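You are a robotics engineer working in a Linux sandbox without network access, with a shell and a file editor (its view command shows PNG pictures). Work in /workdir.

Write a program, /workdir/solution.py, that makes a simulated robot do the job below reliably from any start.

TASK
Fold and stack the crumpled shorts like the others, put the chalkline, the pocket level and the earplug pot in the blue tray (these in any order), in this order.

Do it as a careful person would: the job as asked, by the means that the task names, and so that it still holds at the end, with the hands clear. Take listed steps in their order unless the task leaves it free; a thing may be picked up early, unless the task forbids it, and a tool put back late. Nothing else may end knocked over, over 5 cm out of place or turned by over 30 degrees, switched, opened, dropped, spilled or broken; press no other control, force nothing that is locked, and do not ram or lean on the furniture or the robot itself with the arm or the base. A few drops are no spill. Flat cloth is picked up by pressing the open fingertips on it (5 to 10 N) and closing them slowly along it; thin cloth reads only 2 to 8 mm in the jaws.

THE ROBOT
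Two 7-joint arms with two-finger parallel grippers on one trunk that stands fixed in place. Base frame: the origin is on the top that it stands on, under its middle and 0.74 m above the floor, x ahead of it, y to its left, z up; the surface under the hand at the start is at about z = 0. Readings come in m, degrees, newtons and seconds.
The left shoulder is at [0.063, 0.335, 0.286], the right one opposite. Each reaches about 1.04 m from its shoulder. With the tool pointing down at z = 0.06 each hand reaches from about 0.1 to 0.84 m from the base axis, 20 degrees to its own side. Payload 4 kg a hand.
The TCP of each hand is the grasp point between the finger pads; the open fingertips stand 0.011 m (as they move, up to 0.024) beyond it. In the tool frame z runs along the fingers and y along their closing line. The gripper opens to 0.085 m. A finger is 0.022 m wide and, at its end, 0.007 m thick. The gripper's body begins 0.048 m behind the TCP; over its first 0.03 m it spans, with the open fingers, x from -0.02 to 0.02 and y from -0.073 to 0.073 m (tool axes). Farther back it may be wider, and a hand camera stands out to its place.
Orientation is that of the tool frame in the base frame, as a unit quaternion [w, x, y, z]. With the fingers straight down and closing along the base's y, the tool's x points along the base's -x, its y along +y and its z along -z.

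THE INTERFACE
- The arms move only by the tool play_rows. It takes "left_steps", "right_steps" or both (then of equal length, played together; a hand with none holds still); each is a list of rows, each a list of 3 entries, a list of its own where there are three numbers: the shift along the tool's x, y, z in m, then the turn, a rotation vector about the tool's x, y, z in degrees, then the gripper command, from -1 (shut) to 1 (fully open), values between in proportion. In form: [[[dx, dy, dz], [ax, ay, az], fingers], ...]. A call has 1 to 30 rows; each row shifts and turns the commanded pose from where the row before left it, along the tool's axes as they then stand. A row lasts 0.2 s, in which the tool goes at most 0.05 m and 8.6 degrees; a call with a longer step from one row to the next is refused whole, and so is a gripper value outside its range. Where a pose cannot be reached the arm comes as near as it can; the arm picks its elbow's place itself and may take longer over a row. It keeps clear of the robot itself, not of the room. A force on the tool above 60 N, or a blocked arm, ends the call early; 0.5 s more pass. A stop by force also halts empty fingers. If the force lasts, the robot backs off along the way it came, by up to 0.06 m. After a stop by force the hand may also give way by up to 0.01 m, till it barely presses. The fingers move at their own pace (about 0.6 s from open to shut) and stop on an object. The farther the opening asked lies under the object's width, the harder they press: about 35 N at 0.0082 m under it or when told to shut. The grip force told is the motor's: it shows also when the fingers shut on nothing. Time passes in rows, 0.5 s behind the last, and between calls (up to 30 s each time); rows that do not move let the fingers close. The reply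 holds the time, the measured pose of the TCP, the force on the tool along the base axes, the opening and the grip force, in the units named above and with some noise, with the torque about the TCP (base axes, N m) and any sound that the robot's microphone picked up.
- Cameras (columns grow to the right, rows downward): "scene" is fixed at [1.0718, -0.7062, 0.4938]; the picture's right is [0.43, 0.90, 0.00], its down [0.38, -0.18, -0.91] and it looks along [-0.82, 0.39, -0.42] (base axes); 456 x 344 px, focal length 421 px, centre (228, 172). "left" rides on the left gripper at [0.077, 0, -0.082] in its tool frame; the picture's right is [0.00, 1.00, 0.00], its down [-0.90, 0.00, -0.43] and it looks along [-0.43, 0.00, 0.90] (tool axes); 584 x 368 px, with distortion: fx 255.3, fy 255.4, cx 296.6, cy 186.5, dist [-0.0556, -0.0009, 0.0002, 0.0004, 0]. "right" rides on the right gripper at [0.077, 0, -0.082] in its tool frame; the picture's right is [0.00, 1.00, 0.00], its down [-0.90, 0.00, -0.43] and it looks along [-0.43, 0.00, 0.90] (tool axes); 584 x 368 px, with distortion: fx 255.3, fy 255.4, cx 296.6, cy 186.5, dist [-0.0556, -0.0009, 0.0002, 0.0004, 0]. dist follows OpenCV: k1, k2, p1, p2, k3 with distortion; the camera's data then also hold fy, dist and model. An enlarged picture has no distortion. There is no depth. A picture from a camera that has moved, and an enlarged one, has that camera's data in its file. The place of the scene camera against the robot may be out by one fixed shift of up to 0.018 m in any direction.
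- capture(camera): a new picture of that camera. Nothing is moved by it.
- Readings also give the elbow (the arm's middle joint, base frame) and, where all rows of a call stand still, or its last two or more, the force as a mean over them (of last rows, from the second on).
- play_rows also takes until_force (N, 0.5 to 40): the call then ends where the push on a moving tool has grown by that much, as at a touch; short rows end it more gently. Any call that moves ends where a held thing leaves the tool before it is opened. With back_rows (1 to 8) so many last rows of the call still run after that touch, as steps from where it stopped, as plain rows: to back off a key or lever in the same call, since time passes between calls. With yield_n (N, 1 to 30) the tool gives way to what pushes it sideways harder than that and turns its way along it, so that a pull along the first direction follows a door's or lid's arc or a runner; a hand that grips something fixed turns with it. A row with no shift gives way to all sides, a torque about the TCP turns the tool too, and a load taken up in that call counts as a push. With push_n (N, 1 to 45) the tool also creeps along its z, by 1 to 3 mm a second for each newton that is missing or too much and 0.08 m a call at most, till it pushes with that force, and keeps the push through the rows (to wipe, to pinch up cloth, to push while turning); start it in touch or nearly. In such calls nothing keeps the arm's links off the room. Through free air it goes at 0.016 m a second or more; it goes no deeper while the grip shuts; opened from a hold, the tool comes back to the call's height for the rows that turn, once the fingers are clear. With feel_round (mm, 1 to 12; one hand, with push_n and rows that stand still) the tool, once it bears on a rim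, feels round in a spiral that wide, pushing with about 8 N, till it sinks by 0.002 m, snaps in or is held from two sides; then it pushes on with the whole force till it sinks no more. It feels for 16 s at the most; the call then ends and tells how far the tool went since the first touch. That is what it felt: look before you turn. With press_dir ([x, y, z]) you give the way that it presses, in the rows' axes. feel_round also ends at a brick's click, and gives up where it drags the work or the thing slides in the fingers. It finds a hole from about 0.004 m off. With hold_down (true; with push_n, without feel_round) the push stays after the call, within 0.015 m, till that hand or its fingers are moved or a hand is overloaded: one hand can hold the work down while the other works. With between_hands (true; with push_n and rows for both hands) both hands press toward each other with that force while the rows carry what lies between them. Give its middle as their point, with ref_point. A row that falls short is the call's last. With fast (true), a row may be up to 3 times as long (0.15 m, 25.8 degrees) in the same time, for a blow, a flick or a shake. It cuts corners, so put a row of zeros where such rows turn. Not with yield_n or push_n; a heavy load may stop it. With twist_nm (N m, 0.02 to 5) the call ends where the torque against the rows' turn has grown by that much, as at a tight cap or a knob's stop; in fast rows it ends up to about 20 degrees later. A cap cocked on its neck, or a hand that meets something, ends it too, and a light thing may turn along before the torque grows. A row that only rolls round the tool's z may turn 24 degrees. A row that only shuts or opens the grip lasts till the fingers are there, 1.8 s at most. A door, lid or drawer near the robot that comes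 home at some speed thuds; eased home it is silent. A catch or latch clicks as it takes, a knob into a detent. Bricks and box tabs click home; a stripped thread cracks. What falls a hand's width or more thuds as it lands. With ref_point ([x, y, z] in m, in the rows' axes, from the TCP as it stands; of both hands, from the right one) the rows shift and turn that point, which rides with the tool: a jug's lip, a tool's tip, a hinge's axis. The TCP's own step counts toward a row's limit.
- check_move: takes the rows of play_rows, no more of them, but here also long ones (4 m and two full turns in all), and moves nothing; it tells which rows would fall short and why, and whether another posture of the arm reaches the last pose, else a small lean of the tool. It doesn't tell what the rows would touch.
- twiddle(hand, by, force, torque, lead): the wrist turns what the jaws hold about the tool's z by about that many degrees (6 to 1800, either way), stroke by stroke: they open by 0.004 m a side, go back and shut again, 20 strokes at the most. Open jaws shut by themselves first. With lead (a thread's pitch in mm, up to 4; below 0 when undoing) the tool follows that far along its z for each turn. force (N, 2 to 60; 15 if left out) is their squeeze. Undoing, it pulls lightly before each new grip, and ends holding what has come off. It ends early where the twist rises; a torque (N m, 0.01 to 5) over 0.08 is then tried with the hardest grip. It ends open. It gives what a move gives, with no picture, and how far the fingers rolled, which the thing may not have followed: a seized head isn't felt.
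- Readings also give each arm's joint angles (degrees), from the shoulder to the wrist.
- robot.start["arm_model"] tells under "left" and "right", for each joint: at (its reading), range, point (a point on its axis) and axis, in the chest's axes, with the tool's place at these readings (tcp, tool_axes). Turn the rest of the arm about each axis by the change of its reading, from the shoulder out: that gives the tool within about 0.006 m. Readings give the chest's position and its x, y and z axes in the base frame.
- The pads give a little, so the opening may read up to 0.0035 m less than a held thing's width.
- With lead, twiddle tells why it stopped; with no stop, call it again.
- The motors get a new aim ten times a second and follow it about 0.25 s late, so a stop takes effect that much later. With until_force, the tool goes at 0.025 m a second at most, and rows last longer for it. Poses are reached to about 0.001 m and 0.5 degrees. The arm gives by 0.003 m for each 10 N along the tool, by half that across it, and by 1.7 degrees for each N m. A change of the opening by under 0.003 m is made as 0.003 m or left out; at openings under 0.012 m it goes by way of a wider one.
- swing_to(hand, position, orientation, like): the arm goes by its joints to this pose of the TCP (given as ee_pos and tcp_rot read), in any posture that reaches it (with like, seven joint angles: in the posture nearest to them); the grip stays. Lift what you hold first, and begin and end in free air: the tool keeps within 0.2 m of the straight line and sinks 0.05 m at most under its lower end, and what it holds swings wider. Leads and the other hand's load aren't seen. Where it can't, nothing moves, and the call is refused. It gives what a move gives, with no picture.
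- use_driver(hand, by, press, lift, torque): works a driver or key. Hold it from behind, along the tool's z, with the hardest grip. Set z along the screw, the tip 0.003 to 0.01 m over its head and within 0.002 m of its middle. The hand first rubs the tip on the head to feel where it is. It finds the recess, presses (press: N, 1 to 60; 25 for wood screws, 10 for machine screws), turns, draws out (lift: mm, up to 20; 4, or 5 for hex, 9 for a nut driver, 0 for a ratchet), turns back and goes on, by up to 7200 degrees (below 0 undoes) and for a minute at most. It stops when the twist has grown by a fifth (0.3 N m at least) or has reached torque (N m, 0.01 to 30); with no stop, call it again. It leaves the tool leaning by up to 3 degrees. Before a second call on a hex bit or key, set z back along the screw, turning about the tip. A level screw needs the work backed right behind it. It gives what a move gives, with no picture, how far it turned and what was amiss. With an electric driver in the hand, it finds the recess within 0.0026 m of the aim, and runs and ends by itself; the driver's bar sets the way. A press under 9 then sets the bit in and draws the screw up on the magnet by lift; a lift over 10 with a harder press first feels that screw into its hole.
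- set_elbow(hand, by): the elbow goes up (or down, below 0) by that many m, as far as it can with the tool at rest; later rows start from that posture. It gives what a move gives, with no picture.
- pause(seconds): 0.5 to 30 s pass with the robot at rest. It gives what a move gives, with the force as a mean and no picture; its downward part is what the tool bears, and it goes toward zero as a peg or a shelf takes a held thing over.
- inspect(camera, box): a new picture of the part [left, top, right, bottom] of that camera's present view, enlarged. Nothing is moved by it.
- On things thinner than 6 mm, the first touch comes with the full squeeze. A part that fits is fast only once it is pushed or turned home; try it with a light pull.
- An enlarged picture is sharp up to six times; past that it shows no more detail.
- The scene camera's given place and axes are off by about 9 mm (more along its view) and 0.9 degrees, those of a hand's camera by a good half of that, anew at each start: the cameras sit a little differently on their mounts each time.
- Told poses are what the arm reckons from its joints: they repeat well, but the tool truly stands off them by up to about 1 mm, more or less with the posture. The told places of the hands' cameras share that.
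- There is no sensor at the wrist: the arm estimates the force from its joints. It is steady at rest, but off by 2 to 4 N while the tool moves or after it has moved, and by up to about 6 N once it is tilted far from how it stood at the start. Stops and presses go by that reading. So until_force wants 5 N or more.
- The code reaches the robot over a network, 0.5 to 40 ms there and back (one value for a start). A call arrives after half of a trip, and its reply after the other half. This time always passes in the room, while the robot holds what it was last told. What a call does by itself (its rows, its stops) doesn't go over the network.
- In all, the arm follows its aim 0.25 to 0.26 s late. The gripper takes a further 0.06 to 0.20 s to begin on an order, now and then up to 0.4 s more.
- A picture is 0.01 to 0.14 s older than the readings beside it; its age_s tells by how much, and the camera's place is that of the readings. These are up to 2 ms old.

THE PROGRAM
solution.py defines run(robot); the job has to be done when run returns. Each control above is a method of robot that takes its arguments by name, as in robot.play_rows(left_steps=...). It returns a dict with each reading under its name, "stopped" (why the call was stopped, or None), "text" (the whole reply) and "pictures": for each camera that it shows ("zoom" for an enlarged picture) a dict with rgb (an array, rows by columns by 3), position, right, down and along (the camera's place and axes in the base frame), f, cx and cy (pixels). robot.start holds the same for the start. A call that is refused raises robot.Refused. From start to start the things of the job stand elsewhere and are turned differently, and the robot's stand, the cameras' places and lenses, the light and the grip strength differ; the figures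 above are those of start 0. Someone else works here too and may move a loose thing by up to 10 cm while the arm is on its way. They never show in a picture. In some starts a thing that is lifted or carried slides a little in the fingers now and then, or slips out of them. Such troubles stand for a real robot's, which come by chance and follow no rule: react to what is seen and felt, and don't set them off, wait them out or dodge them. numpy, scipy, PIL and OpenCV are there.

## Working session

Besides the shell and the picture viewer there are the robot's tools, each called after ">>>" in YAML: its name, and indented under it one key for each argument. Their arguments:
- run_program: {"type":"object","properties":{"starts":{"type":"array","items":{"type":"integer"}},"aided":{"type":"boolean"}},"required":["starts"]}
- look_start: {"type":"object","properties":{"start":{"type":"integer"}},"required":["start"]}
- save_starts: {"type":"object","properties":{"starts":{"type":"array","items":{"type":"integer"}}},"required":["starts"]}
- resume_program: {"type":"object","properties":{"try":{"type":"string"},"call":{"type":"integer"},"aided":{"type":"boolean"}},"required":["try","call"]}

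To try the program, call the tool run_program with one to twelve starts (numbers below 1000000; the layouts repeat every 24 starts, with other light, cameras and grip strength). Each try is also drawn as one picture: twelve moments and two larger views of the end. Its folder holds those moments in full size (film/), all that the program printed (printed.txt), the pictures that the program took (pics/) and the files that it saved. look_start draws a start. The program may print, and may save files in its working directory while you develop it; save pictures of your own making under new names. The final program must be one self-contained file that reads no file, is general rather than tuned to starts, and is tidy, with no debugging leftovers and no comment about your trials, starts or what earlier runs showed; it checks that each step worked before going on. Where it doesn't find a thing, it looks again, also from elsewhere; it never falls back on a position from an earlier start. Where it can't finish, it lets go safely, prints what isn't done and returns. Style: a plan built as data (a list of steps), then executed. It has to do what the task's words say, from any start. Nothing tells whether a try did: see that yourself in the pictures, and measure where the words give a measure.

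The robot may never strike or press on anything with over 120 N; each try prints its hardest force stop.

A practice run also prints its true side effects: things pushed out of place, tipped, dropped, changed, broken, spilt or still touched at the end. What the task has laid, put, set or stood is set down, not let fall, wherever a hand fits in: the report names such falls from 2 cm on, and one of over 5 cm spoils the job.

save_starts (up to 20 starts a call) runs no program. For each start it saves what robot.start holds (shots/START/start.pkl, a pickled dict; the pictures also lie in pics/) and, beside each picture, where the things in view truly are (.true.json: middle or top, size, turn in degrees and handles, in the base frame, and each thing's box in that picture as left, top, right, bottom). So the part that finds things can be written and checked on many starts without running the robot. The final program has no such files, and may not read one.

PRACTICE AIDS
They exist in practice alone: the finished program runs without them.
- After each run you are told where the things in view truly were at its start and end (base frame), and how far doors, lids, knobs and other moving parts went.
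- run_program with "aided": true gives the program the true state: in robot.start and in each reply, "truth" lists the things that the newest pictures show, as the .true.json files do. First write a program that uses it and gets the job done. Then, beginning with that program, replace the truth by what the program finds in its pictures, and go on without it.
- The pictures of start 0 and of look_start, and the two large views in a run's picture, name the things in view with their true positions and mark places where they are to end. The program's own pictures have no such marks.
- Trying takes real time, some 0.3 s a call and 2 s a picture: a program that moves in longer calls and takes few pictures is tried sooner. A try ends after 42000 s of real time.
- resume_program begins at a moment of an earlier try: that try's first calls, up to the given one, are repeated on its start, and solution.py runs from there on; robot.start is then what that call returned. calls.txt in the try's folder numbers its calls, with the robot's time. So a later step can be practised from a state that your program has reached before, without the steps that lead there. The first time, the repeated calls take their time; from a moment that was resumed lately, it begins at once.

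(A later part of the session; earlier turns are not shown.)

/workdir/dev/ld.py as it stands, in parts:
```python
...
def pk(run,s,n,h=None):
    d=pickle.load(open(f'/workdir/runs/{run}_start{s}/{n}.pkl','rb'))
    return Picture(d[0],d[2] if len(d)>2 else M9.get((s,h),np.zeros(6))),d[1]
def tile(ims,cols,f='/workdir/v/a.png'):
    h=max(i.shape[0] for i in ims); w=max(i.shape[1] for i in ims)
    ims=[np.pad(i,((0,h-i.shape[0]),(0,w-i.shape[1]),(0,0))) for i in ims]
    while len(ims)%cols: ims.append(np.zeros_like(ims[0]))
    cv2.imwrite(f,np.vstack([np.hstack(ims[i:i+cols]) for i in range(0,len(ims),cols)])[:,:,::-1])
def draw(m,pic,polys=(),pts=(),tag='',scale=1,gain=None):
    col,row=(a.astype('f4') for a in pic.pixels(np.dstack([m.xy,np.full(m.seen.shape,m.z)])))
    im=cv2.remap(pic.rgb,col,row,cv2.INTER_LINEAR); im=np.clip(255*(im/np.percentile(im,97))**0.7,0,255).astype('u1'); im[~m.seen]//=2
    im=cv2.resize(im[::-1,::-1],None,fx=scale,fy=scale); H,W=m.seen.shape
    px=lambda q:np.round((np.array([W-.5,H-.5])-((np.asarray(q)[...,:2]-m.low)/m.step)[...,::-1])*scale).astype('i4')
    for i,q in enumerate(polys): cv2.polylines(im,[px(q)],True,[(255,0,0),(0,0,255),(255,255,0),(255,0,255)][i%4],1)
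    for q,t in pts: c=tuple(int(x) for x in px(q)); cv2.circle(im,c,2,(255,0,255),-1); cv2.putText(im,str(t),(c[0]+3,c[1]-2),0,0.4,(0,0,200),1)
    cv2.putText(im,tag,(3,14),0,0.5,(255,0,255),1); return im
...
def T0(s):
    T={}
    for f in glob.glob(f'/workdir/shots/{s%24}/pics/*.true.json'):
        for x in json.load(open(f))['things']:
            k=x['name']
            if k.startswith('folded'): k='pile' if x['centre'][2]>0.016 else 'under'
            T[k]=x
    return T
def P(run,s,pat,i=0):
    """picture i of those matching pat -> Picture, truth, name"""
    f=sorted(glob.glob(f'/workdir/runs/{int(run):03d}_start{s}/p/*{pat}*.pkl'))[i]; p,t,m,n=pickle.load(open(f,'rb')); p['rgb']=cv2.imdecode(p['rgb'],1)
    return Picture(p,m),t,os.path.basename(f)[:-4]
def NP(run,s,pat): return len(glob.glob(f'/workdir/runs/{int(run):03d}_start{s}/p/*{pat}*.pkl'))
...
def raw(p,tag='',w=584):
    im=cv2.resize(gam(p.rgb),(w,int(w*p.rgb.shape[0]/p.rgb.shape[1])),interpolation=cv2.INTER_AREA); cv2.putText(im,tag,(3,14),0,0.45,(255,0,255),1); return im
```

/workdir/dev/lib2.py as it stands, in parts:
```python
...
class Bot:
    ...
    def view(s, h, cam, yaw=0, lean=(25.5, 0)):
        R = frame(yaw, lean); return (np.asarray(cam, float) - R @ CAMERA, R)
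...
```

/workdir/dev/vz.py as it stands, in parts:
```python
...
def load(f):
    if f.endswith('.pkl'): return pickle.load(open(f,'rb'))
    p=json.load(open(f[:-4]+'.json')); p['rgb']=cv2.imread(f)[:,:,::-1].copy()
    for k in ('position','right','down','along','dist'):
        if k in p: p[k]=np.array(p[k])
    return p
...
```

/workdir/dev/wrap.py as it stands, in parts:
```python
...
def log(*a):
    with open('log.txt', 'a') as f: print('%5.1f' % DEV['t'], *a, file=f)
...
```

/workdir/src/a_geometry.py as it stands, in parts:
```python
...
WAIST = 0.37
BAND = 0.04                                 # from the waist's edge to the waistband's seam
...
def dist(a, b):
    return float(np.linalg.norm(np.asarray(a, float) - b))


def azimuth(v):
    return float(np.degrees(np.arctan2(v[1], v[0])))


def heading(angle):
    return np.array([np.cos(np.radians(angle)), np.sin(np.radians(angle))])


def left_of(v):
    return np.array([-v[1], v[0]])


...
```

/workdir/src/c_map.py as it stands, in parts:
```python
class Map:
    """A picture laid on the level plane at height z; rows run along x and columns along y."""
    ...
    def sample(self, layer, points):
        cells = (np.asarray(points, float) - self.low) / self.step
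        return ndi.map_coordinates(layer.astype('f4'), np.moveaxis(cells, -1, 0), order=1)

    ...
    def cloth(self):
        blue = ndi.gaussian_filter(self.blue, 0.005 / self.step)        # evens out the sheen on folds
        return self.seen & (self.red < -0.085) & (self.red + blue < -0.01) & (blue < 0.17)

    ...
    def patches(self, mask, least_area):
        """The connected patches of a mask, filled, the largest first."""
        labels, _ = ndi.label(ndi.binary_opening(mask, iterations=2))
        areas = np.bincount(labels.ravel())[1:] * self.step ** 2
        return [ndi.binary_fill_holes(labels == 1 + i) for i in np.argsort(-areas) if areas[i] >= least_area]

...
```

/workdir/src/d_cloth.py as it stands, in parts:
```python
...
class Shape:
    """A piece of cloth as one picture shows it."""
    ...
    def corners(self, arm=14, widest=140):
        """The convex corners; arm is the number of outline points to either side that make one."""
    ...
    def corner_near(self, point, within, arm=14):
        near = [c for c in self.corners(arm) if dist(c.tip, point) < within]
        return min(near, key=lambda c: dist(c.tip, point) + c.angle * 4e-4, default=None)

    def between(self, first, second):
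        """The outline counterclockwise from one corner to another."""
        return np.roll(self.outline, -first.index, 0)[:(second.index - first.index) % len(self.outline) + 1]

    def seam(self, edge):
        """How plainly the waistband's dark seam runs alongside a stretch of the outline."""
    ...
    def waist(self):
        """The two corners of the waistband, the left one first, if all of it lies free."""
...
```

```bash
cd /workdir; ls runs/013_start5/p | tr '\n' ' '; cat > /tmp/t.py <<'E'
exec(open('/workdir/dev/ld.py').read())
ims=[]
for pat,i in (('right_spread-see_shorts',0),('scene_spread',0),('scene_spread',1)):
  for s in (5,12,2,13,3):
    p,t,n=P(13,s,pat,i); x=[x for x in t if 'own_corners' in x][0]
    if 'right' in pat:
      c=np.array(x['centre'][:2]); m=Map(p,0.005,c-[0.26,0.36],c+[0.26,0.36],0.002); ims.append(draw(m,p,[],[(np.array(k),'GHBA'[i]) for i,k in enumerate(x['own_corners'])],str(s)))
    else: ims.append(raw(p,str(s),360))
tile(ims,5)
E
python3 /tmp/t.py
```

```text
000_left_survey.pkl 001_left_survey.pkl 002_left_survey.pkl 003_left_survey.pkl 004_left_survey.pkl 005_right_survey.pkl 006_right_survey.pkl 007_right_survey.pkl 008_right_survey.pkl 009_right_survey.pkl 010_left_survey-see_pile.pkl 011_left_survey.pkl 012_right_free_waistband-see_shorts.pkl 013_right_corner_to_hang_by-see_shorts.pkl 014_right_corner_to_hang_by-see_shorts.pkl 015_right_hang_out-see_corner.pkl 016_right_free_waistband-see_shorts.pkl 017_right_spread-see_shorts.pkl 018_left_spread-see_corner.pkl 019_right_spread-see_corner.pkl 020_scene_spread-carry.pkl 021_scene_spread-carry.pkl 022_left_join_waist_corners-see_corner.pkl 023_right_join_hems-see_shorts.pkl 024_right_join_hems-see_corner.pkl 025_left_stack-see_pile.pkl 026_right_stack-see_shorts.pkl 027_scene_lay_on_pile-carry.pkl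 028_scene_lay_on_pile-carry.pkl 029_left_check_stack.pkl 
```

View /workdir/v/a.png

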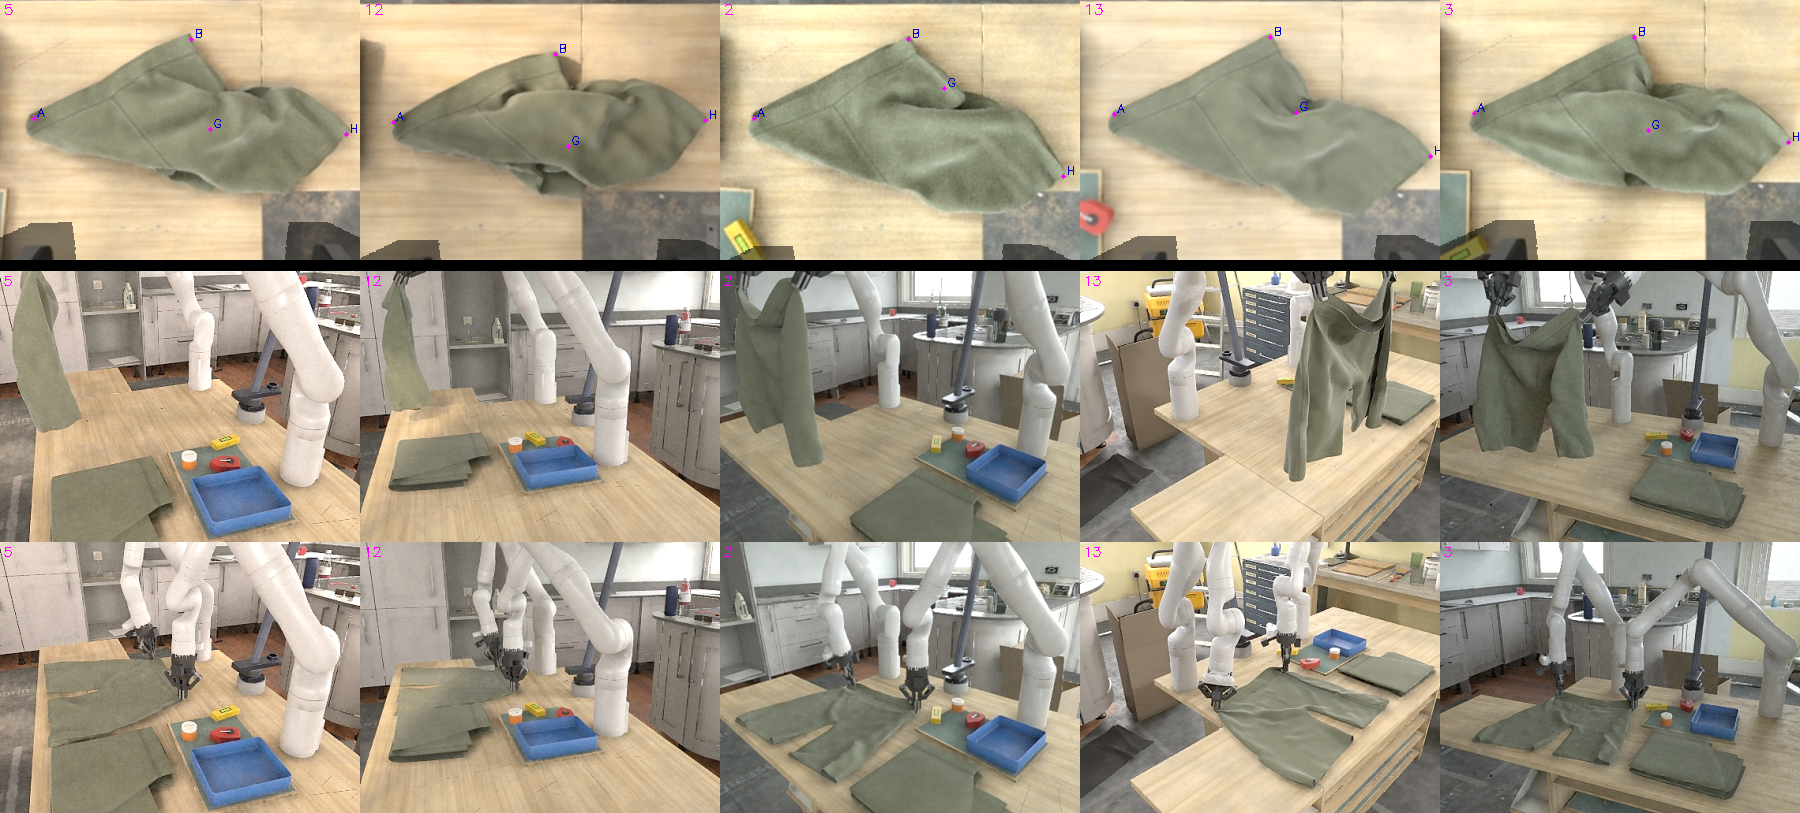

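```bash
cd /workdir; ls runs/013_start2 runs/013_start2/film; cat > /tmp/t.py <<'E'
exec(open('/workdir/dev/ld.py').read())
ims=[]
for s in (5,12,2,13,3,8):
  for i in (0,1):
    p,t,n=P(13,s,'scene_lay_on_pile',i); ims.append(raw(p,str(s),430))
tile(ims,4)
E
python3 /tmp/t.py
```

```text
runs/013_start2:
calls.txt
film
film.png
log.txt
p
pics
printed.txt
solution.py

runs/013_start2/film:
00_0s.png
01_31s.png
02_53s.png
03_71s.png
04_89s.png
05_113s.png
06_128s.png
07_149s.png
08_168s.png
09_199s.png
10_222s.png
11_247s.png
```

View /workdir/v/a.png

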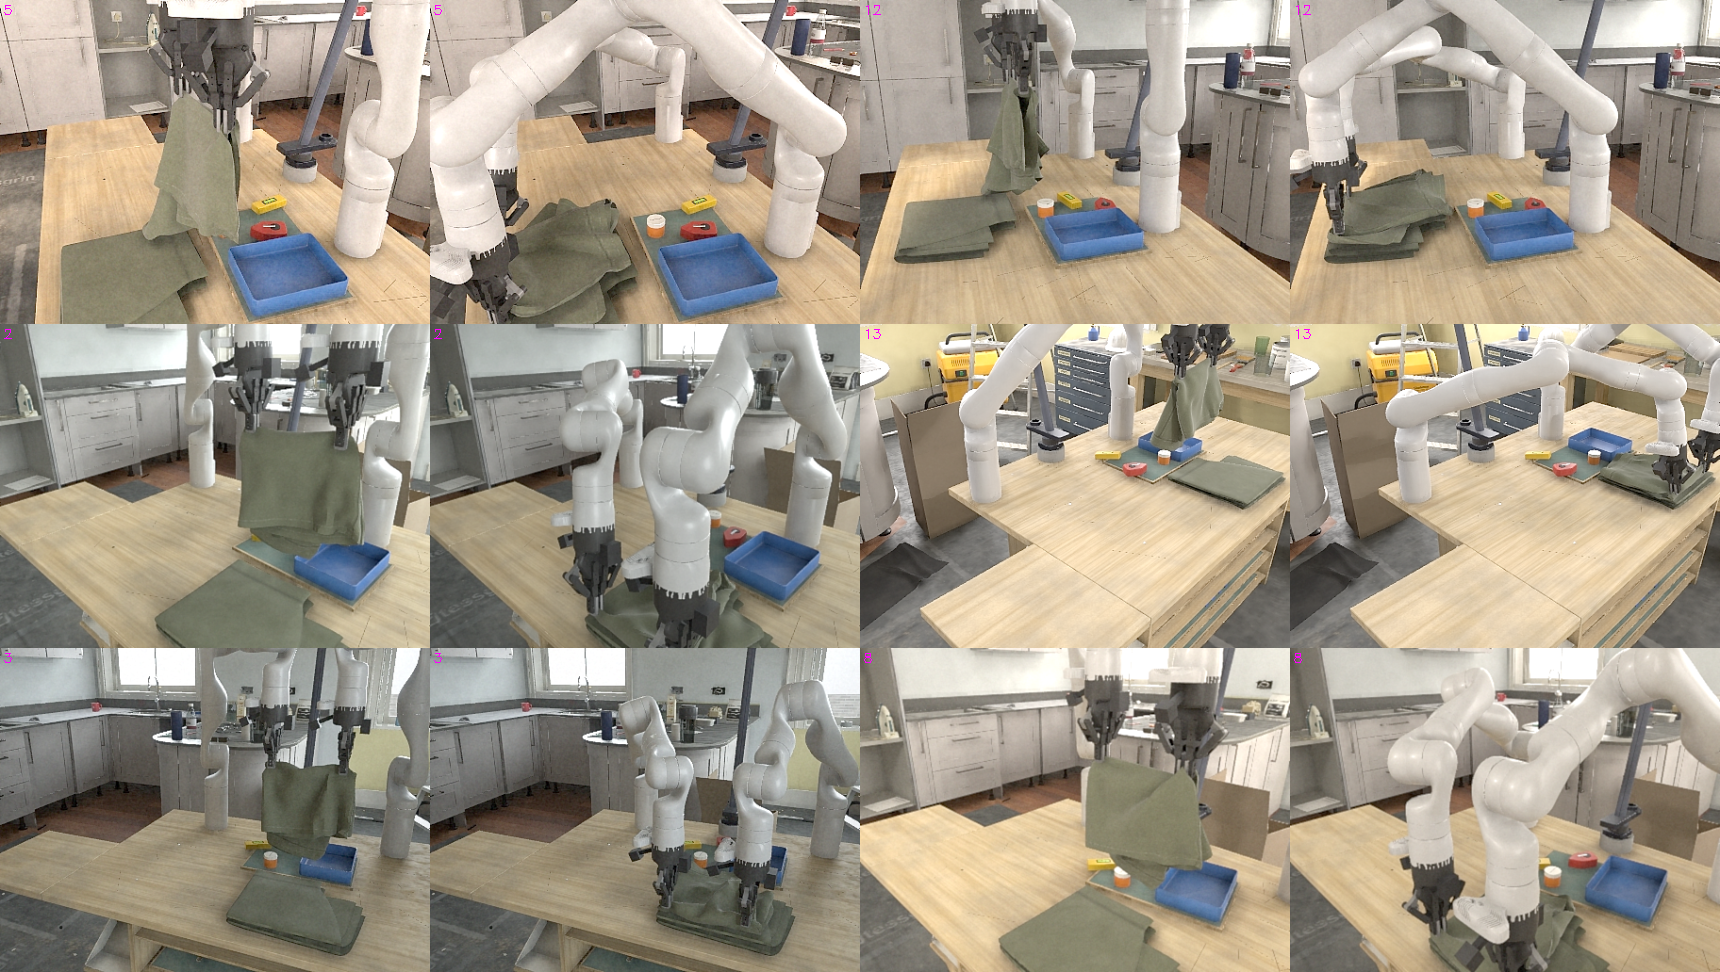

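```bash
cd /workdir; python3 -c "
import cv2,numpy as np
ims=[]
for s in (2,3,16):
    a=cv2.imread(f'runs/013_start{s}/film.png'); print(a.shape)
    h=a.shape[0]; ims.append(a[int(h*0.6):])
print(cv2.imread('runs/013_start2/film/11_247s.png').shape)
cv2.imwrite('v/a.png',np.vstack(ims[:2]))"
```

```text
(1000, 1280, 3)
(1000, 1280, 3)
(1000, 1280, 3)
(400, 640, 3)
```

View /workdir/v/a.png

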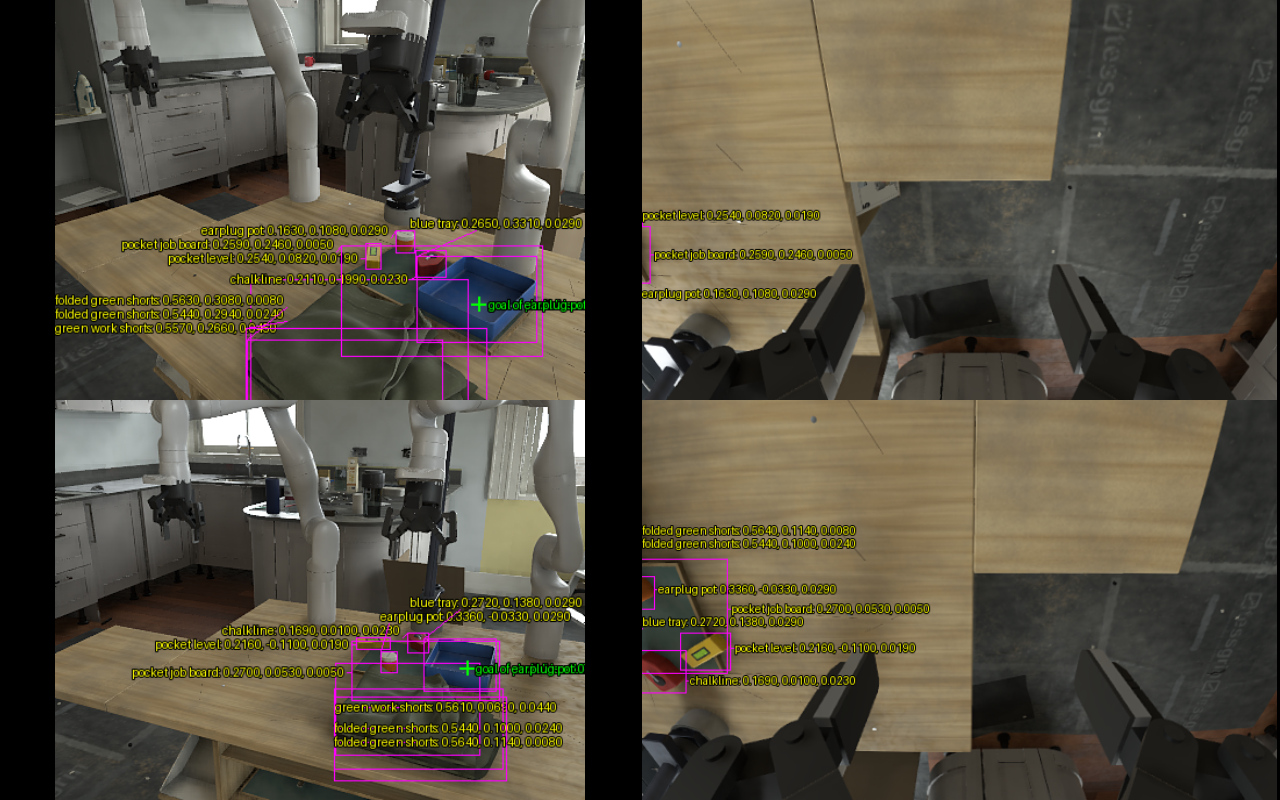

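```bash
cd /workdir; cat > /tmp/t.py <<'E'
exec(open('/workdir/dev/ld.py').read())
ims=[]
def box(x):
    w=heading(x['yaw']); c=np.array(x['centre'][:2]); return np.array([c+a*w*x['size'][0]/2+b*left_of(w)*x['size'][1]/2 for a,b in ((1,1),(-1,1),(-1,-1),(1,-1))])
s=14; p,t=pk('009',s,'pilez','left'); T=T0(s); c=np.array(T['pile']['centre'][:2])
p.unhidden=lambda: np.ones(p.rgb.shape[:2],'u1')
m=Map(p,0.027,c-[0.18,0.2],c+[0.19,0.21],0.0006); ims.append(draw(m,p,[box(T['pile']),box(T['under'])],[],'pile'))
for s in (5,):
    p,t,n=P(13,s,'stack-see_shorts',0); x=[x for x in t if 'own_corners' in x][0]; A=np.array(x['own_corners'][3][:2])
    m=Map(p,0.006,A-[0.04,0.2],A+[0.5,0.16],0.00088); ims.append(draw(m,p,[],[(np.array(k),'GHBA'[i]) for i,k in enumerate(x['own_corners'])],str(s)))
    p,t,n=P(13,s,'join_hems-see_shorts',0)
    m=Map(p,0.006,A-[0.04,0.42],A+[0.5,0.16],0.00088); ims.append(draw(m,p,[],[],str(s)))
tile(ims,3)
for s in (5,12):
    p,t,n=P(13,s,'stack-see_shorts',0); x=[x for x in t if 'own_corners' in x][0]; A=np.array(x['own_corners'][3][:2])
    m=Map(p,0.006,A-[0.1,0.3],A+[0.52,0.135]); sh=Shape(m,m.patches(m.cloth(),0.05)[0]); o=sh.outline-A
    print(s,np.array(x['own_corners'])[:,:2]-A,x['neck'][:2]-A,x['top_z'])
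    for xx in np.arange(0.01,0.47,0.05): q=o[abs(o[:,0]-xx)<0.003]; print('  %.2f %.3f %.3f w %.3f'%(xx,q[:,1].min(),q[:,1].max(),np.ptp(q[:,1])),end=';')
    print()
E
python3 /tmp/t.py
```

```text
5 [[0.459 0.126]
 [0.457 0.107]
 [0.018 0.031]
 [0.    0.   ]] [ 0.011 -0.135] 0.031
  0.01 -0.148 0.030 w 0.178;  0.06 -0.149 0.042 w 0.191;  0.11 -0.152 0.066 w 0.218;  0.16 -0.155 0.088 w 0.243;  0.21 -0.154 0.104 w 0.258;  0.26 -0.154 0.112 w 0.266;  0.31 -0.146 0.130 w 0.276;  0.36 -0.144 0.132 w 0.276;  0.41 -0.138 0.134 w 0.272;  0.46 -0.132 0.134 w 0.266;
12 [[0.459 0.106]
 [0.447 0.095]
 [0.021 0.019]
 [0.    0.   ]] [ 0.004 -0.142] 0.044
  0.01 -0.152 0.017 w 0.169;  0.06 -0.158 0.037 w 0.195;  0.11 -0.160 0.059 w 0.219;  0.16 -0.164 0.073 w 0.237;  0.21 -0.164 0.086 w 0.250;  0.26 -0.164 0.092 w 0.256;  0.31 -0.160 0.110 w 0.270;  0.36 -0.156 0.114 w 0.270;  0.41 -0.151 0.112 w 0.263;  0.46 -0.009 0.096 w 0.105;
```

View /workdir/v/a.png

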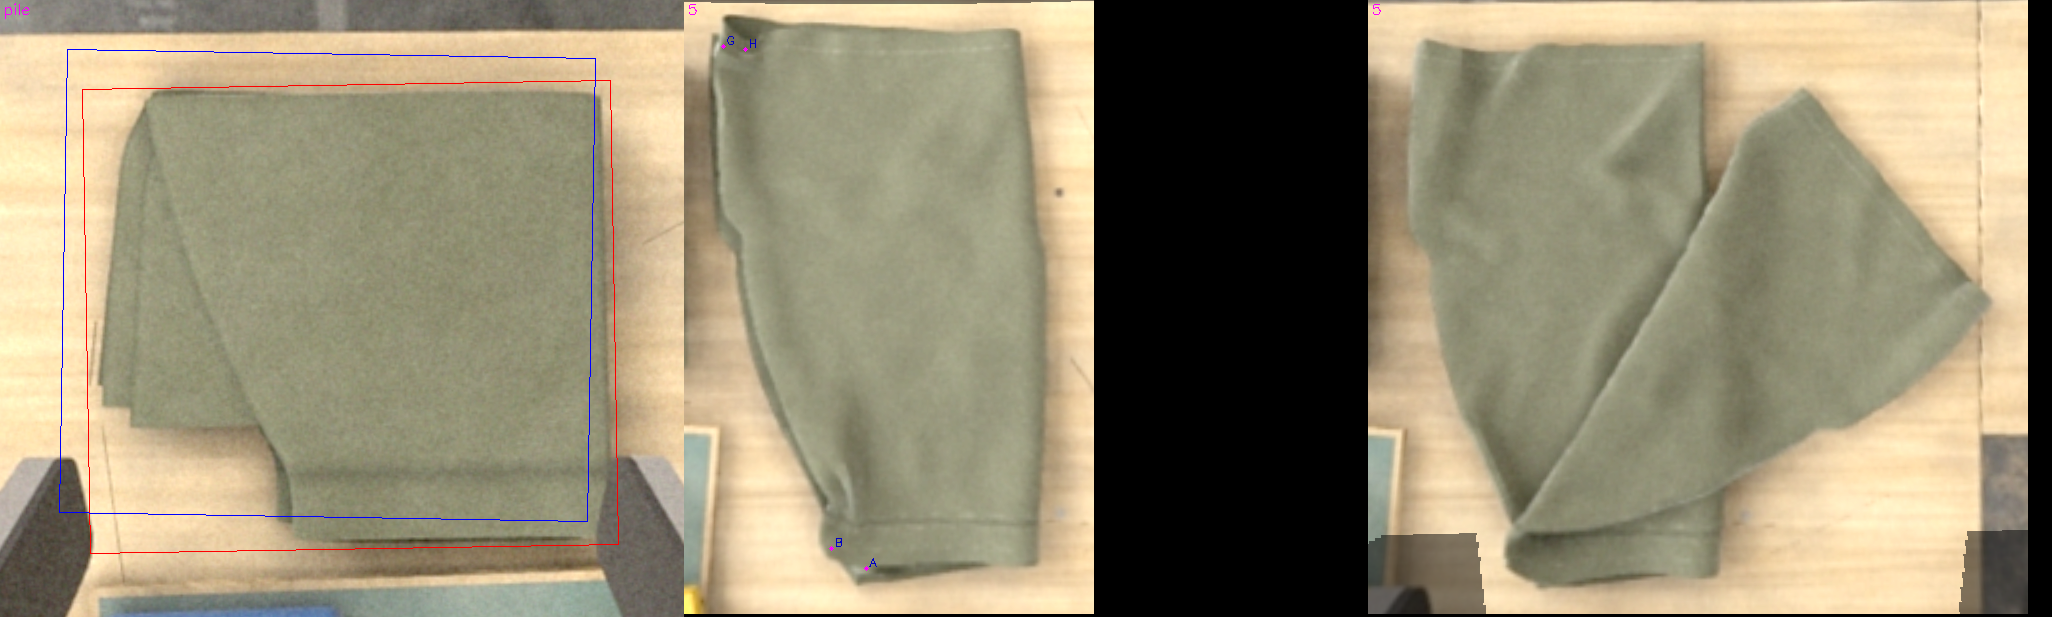

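```bash
cd /workdir; cat > /tmp/t.py <<'E'
exec(open('/workdir/dev/ld.py').read())
ims=[]
def show(s,pat,i):
    p,t,n=P(13,s,pat,i); x=[x for x in t if 'own_corners' in x][0]
    c=np.array(x['centre'][:2]); m=Map(p,0.005,c-[0.26,0.42],c+[0.26,0.38],0.002); sh=Shape(m,m.patches(m.cloth(),0.02)[0]); w=sh.waist()
    ims.append(draw(m,p,[sh.outline],[(np.array(k),'GHBA'[i]) for i,k in enumerate(x['own_corners'])],f'{s} {n[:3]} {bool(w)}'))
    A,B=np.array(x['own_corners'][3][:2]),np.array(x['own_corners'][2][:2])
    a,b=sh.corner_near(A,0.04),sh.corner_near(B,0.04)
    if a and b:
      e=min((sh.between(a,b),sh.between(b,a)),key=len); print(s,n[:3],'span %.3f arc %.2f seam %.3f'%(dist(a.tip,b.tip),len(e)*.002/dist(a.tip,b.tip),sh.seam(e)),round(a.angle),round(b.angle),'Bz',x['own_corners'][2][2],'dir',round(azimuth(B-A)))
for i in range(1,NP(13,0,'free_waistband-see_shorts')): show(0,'free_waistband-see_shorts',i)
show(4,'free_waistband-see_shorts',1); show(4,'spread-see_shorts',0)
for s in (1,8,21,16,19): show(s,'spread-see_shorts',0)
tile(ims,4)
n=len(ims)
for s in (3,2,5,12,13): show(s,'spread-see_shorts',0)
E
python3 /tmp/t.py; for s in 0 4 3 8 2 5 12; do echo $s; grep -E "took|carried" runs/013_start$s/log.txt | head -2 | cut -c1-90; done
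```

```text
0 028 span 0.245 arc 1.05 seam 0.020 78 117 Bz 0.007 dir -73
4 016 span 0.365 arc 1.04 seam 0.030 98 103 Bz 0.033 dir -59
4 017 span 0.365 arc 1.04 seam 0.026 98 104 Bz 0.033 dir -59
1 017 span 0.369 arc 1.05 seam 0.039 98 92 Bz 0.024 dir -66
8 017 span 0.372 arc 1.05 seam 0.092 101 97 Bz 0.029 dir -64
21 017 span 0.361 arc 1.04 seam 0.083 99 97 Bz 0.031 dir -66
16 017 span 0.365 arc 1.03 seam 0.056 99 98 Bz 0.03 dir -63
19 017 span 0.356 arc 1.05 seam 0.029 99 106 Bz 0.04 dir -65
3 017 span 0.372 arc 1.04 seam 0.095 108 92 Bz 0.022 dir -65
2 017 span 0.368 arc 1.04 seam 0.063 108 91 Bz 0.027 dir -63
5 017 span 0.373 arc 1.04 seam 0.096 105 96 Bz 0.022 dir -63
12 017 span 0.361 arc 1.06 seam 0.072 111 97 Bz 0.033 dir -67
13 017 span 0.367 arc 1.03 seam 0.077 103 94 Bz 0.026 dir -64
0
103.8 took [('r', [0.452, -0.758, 0.005], -69, 0.0027, 35.1)] [(0.04, 21, 0.0)]
113.9 carried [('r', [0.436, -0.09, 0.008], 115, 0.0024, 35.2)] [[19.2, 42.8, -19.8]]
4
106.3 took [('r', [0.498, -0.858, 0.005], -60, 0.0028, 23.6)] [(0.04, 30, 0.0)]
116.5 carried [('r', [0.491, -0.242, 0.008], 116, 0.0028, 23.3)] [[5.9, 40.8, -8.2]]
3
104.4 took [('r', [0.493, -0.778, 0.004], -73, 0.0028, 28.8)] [(0.04, 17, 0.0)]
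114.7 carried [('r', [0.485, -0.138, 0.009], 122, 0.0028, 29.4)] [[14.3, 43.5, -15.1]]
8
106.9 took [('r', [0.472, -0.762, 0.005], -98, 0.0024, 38.9)] [(0.04, -8, 0.0)]
117.7 carried [('r', [0.495, -0.139, 0.012], 120, 0.0024, 38.8)] [[13.0, 44.3, -16.5]]
2
 93.4 took [('r', [0.487, -0.615, 0.005], -67, 0.0029, 33.9)] [(0.04, 23, 0.0)]
103.5 carried [('r', [0.49, 0.062, 0.007], 115, 0.0025, 33.6)] [[29.3, 56.8, -26.2]]
5
 93.6 took [('r', [0.498, -0.572, 0.004], -79, 0.0029, 26.6)] [(0.04, 11, 0.0)]
104.2 carried [('r', [0.493, 0.058, 0.011], 125, 0.0029, 27.0)] [[27.4, 56.8, -28.5]]
12
 97.2 took [('r', [0.431, -0.551, 0.004], -93, 0.0025, 44.0)] [(0.04, -3, 0.0)]
108.2 carried [('r', [0.488, -0.022, 0.006], 133, 0.0025, 43.5)] [[14.6, 55.0, -38.2]]
```

View /workdir/v/a.png

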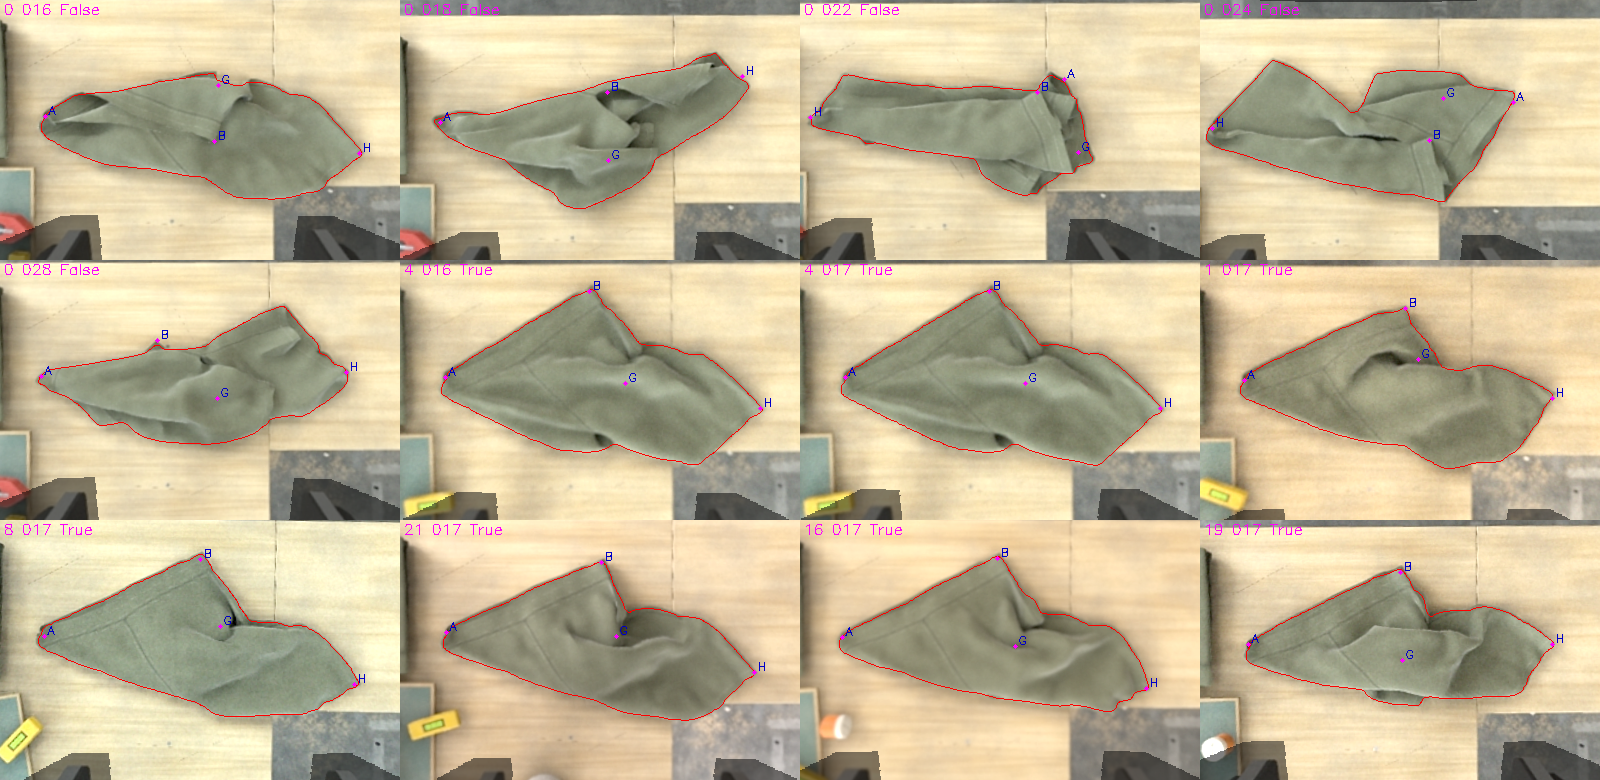

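```bash
cd /workdir; python3 -c "
import pickle
st=pickle.load(open('shots/4/start.pkl','rb'))
m=st['arm_model']['right']
for k,v in m.items():
    if k=='joints':
        for j in v: print(j)
    else: print(k,v)
"; grep -n "swing_to\|play_rows" runs/013_start4/calls.txt | sed -n '16,24p' | cut -c1-200; tail -3 runs/013_start4/calls.txt | cut -c1-300
```

```text
at [-28.87, 16.4, 14.51, 84.61, -4.19, 79.52, -136.39]
range [[-175.0, 175.0], [-126.0, 126.0], [-175.0, 175.0], [2.0, 145.0], [-175.0, 175.0], [-117.0, 117.0], [-175.0, 175.0]]
point [[0.06, -0.33, -0.1283], [0.0574, -0.3347, 0.0], [0.1063, -0.369, 0.2019], [0.1627, -0.393, 0.4032], [0.3155, -0.5296, 0.3649], [0.3911, -0.6012, 0.3456], [0.3913, -0.601, 0.1781]]
axis [[0.0, 0.0, 1.0], [0.4829, 0.8757, 0.0], [-0.2472, 0.1363, -0.9593], [0.6779, 0.7317, -0.0707], [-0.7125, 0.6777, 0.182], [0.6894, 0.7244, 0.0011], [-0.0007, -0.0009, 1.0]]
slides [False, False, False, False, False, False, False]
tcp [0.3914, -0.6008, 0.0361]
tool_axes [[-1.0, -0.0005, -0.0007], [-0.0005, 1.0, 0.0009], [0.0007, 0.0009, -1.0]]
28:28 91.0 s swing_to
30:30 94.2 s swing_to
32:32 96.4 s swing_to
34:34 101.1 s swing_to
36:36 102.7 s play_rows
37:37 103.6 s play_rows
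38:38 106.3 s play_rows
39:39 113.0 s play_rows
40:40 116.5 s play_rows
47 126.0 s capture
48 126.8 s swing_to
49 126.8 s capture
```

```bash
cd /workdir; cat > /tmp/t.py <<'E'
exec(open('/workdir/dev/ld.py').read())
def seam2(self,edge):
    edge = ndi.gaussian_filter1d(edge, 6, axis=0, mode='nearest')
    along = edge[12:] - edge[:-12]
    inward = along[:, ::-1] * [-1, 1] / np.linalg.norm(along, axis=1, keepdims=True)
    depths = np.arange(BAND - 0.018, BAND + 0.016, 0.001)
    light = self.view.sample(self.view.light, edge[6:-6, None] + inward[:, None] * depths[:, None])
    dark = ndi.uniform_filter1d((light[:, :-10]+light[:, 10:])/2 - light[:, 5:-5],31,axis=0)
    return float(np.median(dark.max(1)))
pos=[];neg=[];oth=[]
def go(p,t,tag):
    x=[x for x in t if 'own_corners' in x]
    if not x: return
    x=x[0]; c=np.array(x['centre'][:2]); m=Map(p,0.005,c-0.42,c+0.42); cl=m.cloth()&(m.xy[...,1]<pc)
    ps=m.patches(cl,0.04)
    if not ps: return
    sh=Shape(m,ps[0]); A,B=np.array(x['own_corners'][3][:2]),np.array(x['own_corners'][2][:2])
    for a in sh.corners():
      for b in sh.corners():
        e,span=sh.between(a,b),dist(a.tip,b.tip)
        if 0.24<span<0.5 and len(e)*.002<1.13*span:
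            ok=min(max(dist(a.tip,A),dist(b.tip,B)),max(dist(a.tip,B),dist(b.tip,A)))<0.04
            r=(tag,round(sh.seam(e),3),round(seam2(sh,e),3),round(span,2),round(a.angle),round(b.angle))
            (pos if ok else neg if WAIST-0.04<span<WAIST+0.025 else oth).append(r)
for s in [1,3,4,8,2,5,12,13,0,21,16,19]:
    pc=T0(s)['pile']['centre'][1]-0.16
    for i in range(1,NP(13,s,'free_waistband-see_shorts')): p,t,n=P(13,s,'free_waistband-see_shorts',i); go(p,t,f'{s}:{n[:3]}')
    if NP(13,s,'join_hems-see_shorts'): p,t,n=P(13,s,'join_hems-see_shorts',0); go(p,t,f'{s}:{n[:3]}')
for f in glob.glob('/workdir/runs/008_start*/s1.pkl'):
    s=int(f.split('start')[1].split('/')[0]); pc=T0(s)['pile']['centre'][1]-0.16; p,t=pk('008',s,'s1','x'); go(p,t,f'8/{s}')
print('pos',[r[:3] for r in pos]); print('neg',neg); o=np.array([r[1:3] for r in oth]); print(len(o),np.percentile(o,[50,80,90,95,100],axis=0).T)
E
python3 /tmp/t.py | sed 's/np.float64//g'
```

```text
pos [('1:016', 0.034, 0.046), ('3:016', 0.111, 0.132), ('4:016', 0.03, 0.035), ('8:016', 0.121, 0.118), ('2:016', 0.064, 0.061), ('5:016', 0.098, 0.119), ('12:016', 0.073, 0.069), ('13:016', 0.078, 0.074), ('0:028', 0.02, 0.032), ('21:016', 0.078, 0.096), ('16:016', 0.051, 0.068), ('19:016', 0.028, 0.03), ('8/17', 0.079, 0.08), ('8/12', 0.076, 0.069), ('8/2', 0.054, 0.059), ('8/15', 0.076, 0.083), ('8/14', 0.08, 0.084)]
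neg [('1:016', 0.007, 0.018, 0.34, 84, 98), ('1:023', 0.013, 0.017, 0.34, 91, 95), ('3:023', 0.01, 0.019, 0.33, 99, 96), ('8:023', 0.014, 0.017, 0.35, 99, 98), ('2:023', 0.013, 0.022, 0.35, 90, 104), ('5:016', 0.012, 0.034, 0.37, 87, 91), ('5:016', 0.005, 0.014, 0.38, 106, 130), ('5:023', 0.008, 0.014, 0.34, 100, 93), ('12:016', 0.024, 0.038, 0.39, 112, 108), ('13:023', 0.006, 0.011, 0.34, 96, 93), ('0:016', 0.006, 0.019, 0.34, 88, 132), ('0:016', 0.011, 0.018, 0.36, 132, 113), ('21:016', 0.008, 0.021, 0.38, 85, 102), ('21:023', 0.002, 0.007, 0.35, 95, 102), ('16:023', 0.003, 0.008, 0.35, 100, 101), ('19:016', 0.002, 0.018, 0.35, 101, 123), ('19:023', 0.012, 0.019, 0.33, 101, 101), ('8/12', 0.007, 0.019, 0.39, 86, 90), ('8/2', 0.007, 0.024, 0.39, 127, 94), ('8/15', 0.007, 0.024, 0.38, 95, 85), ('8/14', -0.005, 0.009, 0.37, 108, 87)]
48 [[0.008 0.015 0.023 0.035 0.069]
 [0.017 0.031 0.052 0.061 0.119]]
```

```bash
cd /workdir; cat > /tmp/t.py <<'E'
exec(open('/workdir/dev/ld.py').read())
import re
for s in [1,3,8,2,5,12,13,21,16,19]:
    L=[l.replace('np.float64','') for l in open(f'runs/013_start{s}/log.txt')]
    car=[eval(re.search(r'carried (\[\(.*?\)\])',l).group(1)) for l in L if ' carried ' in l]
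    tr=lambda pat,i=0:[x for x in P(13,s,pat,i)[1] if 'own_corners' in x][0]
    a=np.array(car[2][0][1][:2]); b=np.array(car[3][0][1][:2]); h=np.array(car[4][0][1][:2])
    x1=np.array(tr('join_hems-see_shorts')['own_corners'])[:,:2]; x=tr('stack-see_shorts'); x2=np.array(x['own_corners'])[:,:2]; x3=np.array(tr('check_stack')['own_corners'])[:,:2]
    pc=np.array(eval(re.sub(r'\s+',',',re.search(r'pile \[\s*(.*?)\s*\]',''.join(L)).group(1))))
    print('%2d'%s,'A-l',x2[3]-a,'r-l',b-a,'B-r',x1[2]-b,x2[2]-b,'neck-l',x['neck'][:2]-a,'H-r',x2[1]-h,'| fin A,B,H',x3[3]-pc,x3[2]-pc,x3[1]-pc,x['top_z'])
d=pickle.load(open('runs/009_start14/heapz.pkl','rb'))[0]; e=pickle.load(open('runs/009_start14/heap.pkl','rb'))[0]
for q in (d,e): print({k:(v if k!='rgb' else v.shape) for k,v in q.items()})
E
python3 /tmp/t.py
```

```text
 1 A-l [-0.038 -0.014] r-l [-0.004  0.004] B-r [-0.008  0.005] [-0.007  0.001] neck-l [-0.022 -0.158] H-r [0.013 0.006] | fin A,B,H [-0.293  0.14 ] [-0.271  0.147] [-0.141  0.245] 0.047
 3 A-l [-0.047 -0.016] r-l [-0.006  0.004] B-r [-0.005  0.015] [-0.005  0.016] neck-l [-0.03 -0.15] H-r [0.015 0.011] | fin A,B,H [-0.276  0.161] [-0.251  0.164] [-0.148  0.247] 0.048
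 8 A-l [-0.043 -0.003] r-l [-0.006  0.004] B-r [-0.004  0.017] [-0.001  0.019] neck-l [-0.033 -0.139] H-r [0.009 0.014] | fin A,B,H [-0.284  0.146] [-0.262  0.149] [-0.127  0.276] 0.054
 2 A-l [-0.039 -0.009] r-l [-0.006  0.004] B-r [-0.004  0.009] [0.    0.012] neck-l [-0.03  -0.146] H-r [0.016 0.001] | fin A,B,H [-0.274  0.147] [-0.257  0.137] [-0.152  0.268] 0.054
 5 A-l [-0.029 -0.012] r-l [-0.005  0.004] B-r [-0.009  0.011] [-0.006  0.015] neck-l [-0.018 -0.147] H-r [0.007 0.001] | fin A,B,H [-0.286 -0.084] [-0.261  0.17 ] [-0.176  0.27 ] 0.031
12 A-l [-0.027 -0.008] r-l [-0.007  0.004] B-r [0.001 0.008] [0.001 0.007] neck-l [-0.023 -0.15 ] H-r [0.014 0.005] | fin A,B,H [-0.252 -0.086] [-0.272  0.159] [-0.136  0.287] 0.044
13 A-l [-0.041 -0.021] r-l [-0.005  0.004] B-r [-0.006  0.009] [-0.004  0.007] neck-l [-0.03  -0.151] H-r [0.012 0.004] | fin A,B,H [-0.284  0.136] [-0.26   0.144] [-0.155  0.252] 0.05
21 A-l [-0.037 -0.009] r-l [-0.005  0.004] B-r [-0.003  0.01 ] [0.    0.011] neck-l [-0.029 -0.144] H-r [0.011 0.003] | fin A,B,H [-0.289  0.171] [-0.262  0.16 ] [-0.09   0.253] 0.051
16 A-l [-0.046 -0.011] r-l [-0.003  0.004] B-r [-0.004  0.014] [-0.009  0.021] neck-l [-0.043 -0.138] H-r [0.019 0.012] | fin A,B,H [-0.287  0.164] [-0.256  0.17 ] [-0.17  0.25] 0.042
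19 A-l [-0.041 -0.017] r-l [-0.004  0.004] B-r [-0.003  0.013] [-0.004  0.012] neck-l [-0.031 -0.145] H-r [0.018 0.012] | fin A,B,H [-0.276  0.141] [-0.253  0.158] [-0.135  0.26 ] 0.041
{'position': array([ 0.513, -0.558,  0.498]), 'right': array([ 0.001, -1.   ,  0.001]), 'down': array([-0.996, -0.001, -0.089]), 'along': array([ 0.089, -0.001, -0.996]), 'f': 608.9, 'cx': 293.5, 'cy': 211.8, 'age_s': 0.02, 'rgb': (372, 584, 3)}
{'position': array([ 0.513, -0.558,  0.498]), 'right': array([ 0.001, -1.   ,  0.001]), 'down': array([-0.996, -0.001, -0.089]), 'along': array([ 0.089, -0.001, -0.996]), 'f': 255.3, 'cx': 296.6, 'cy': 186.5, 'fy': 255.4, 'dist': array([-0.056, -0.001,  0.   ,  0.   ,  0.   ]), 'model': 'radial', 'age_s': 0.043, 'rgb': (368, 584, 3)}
```

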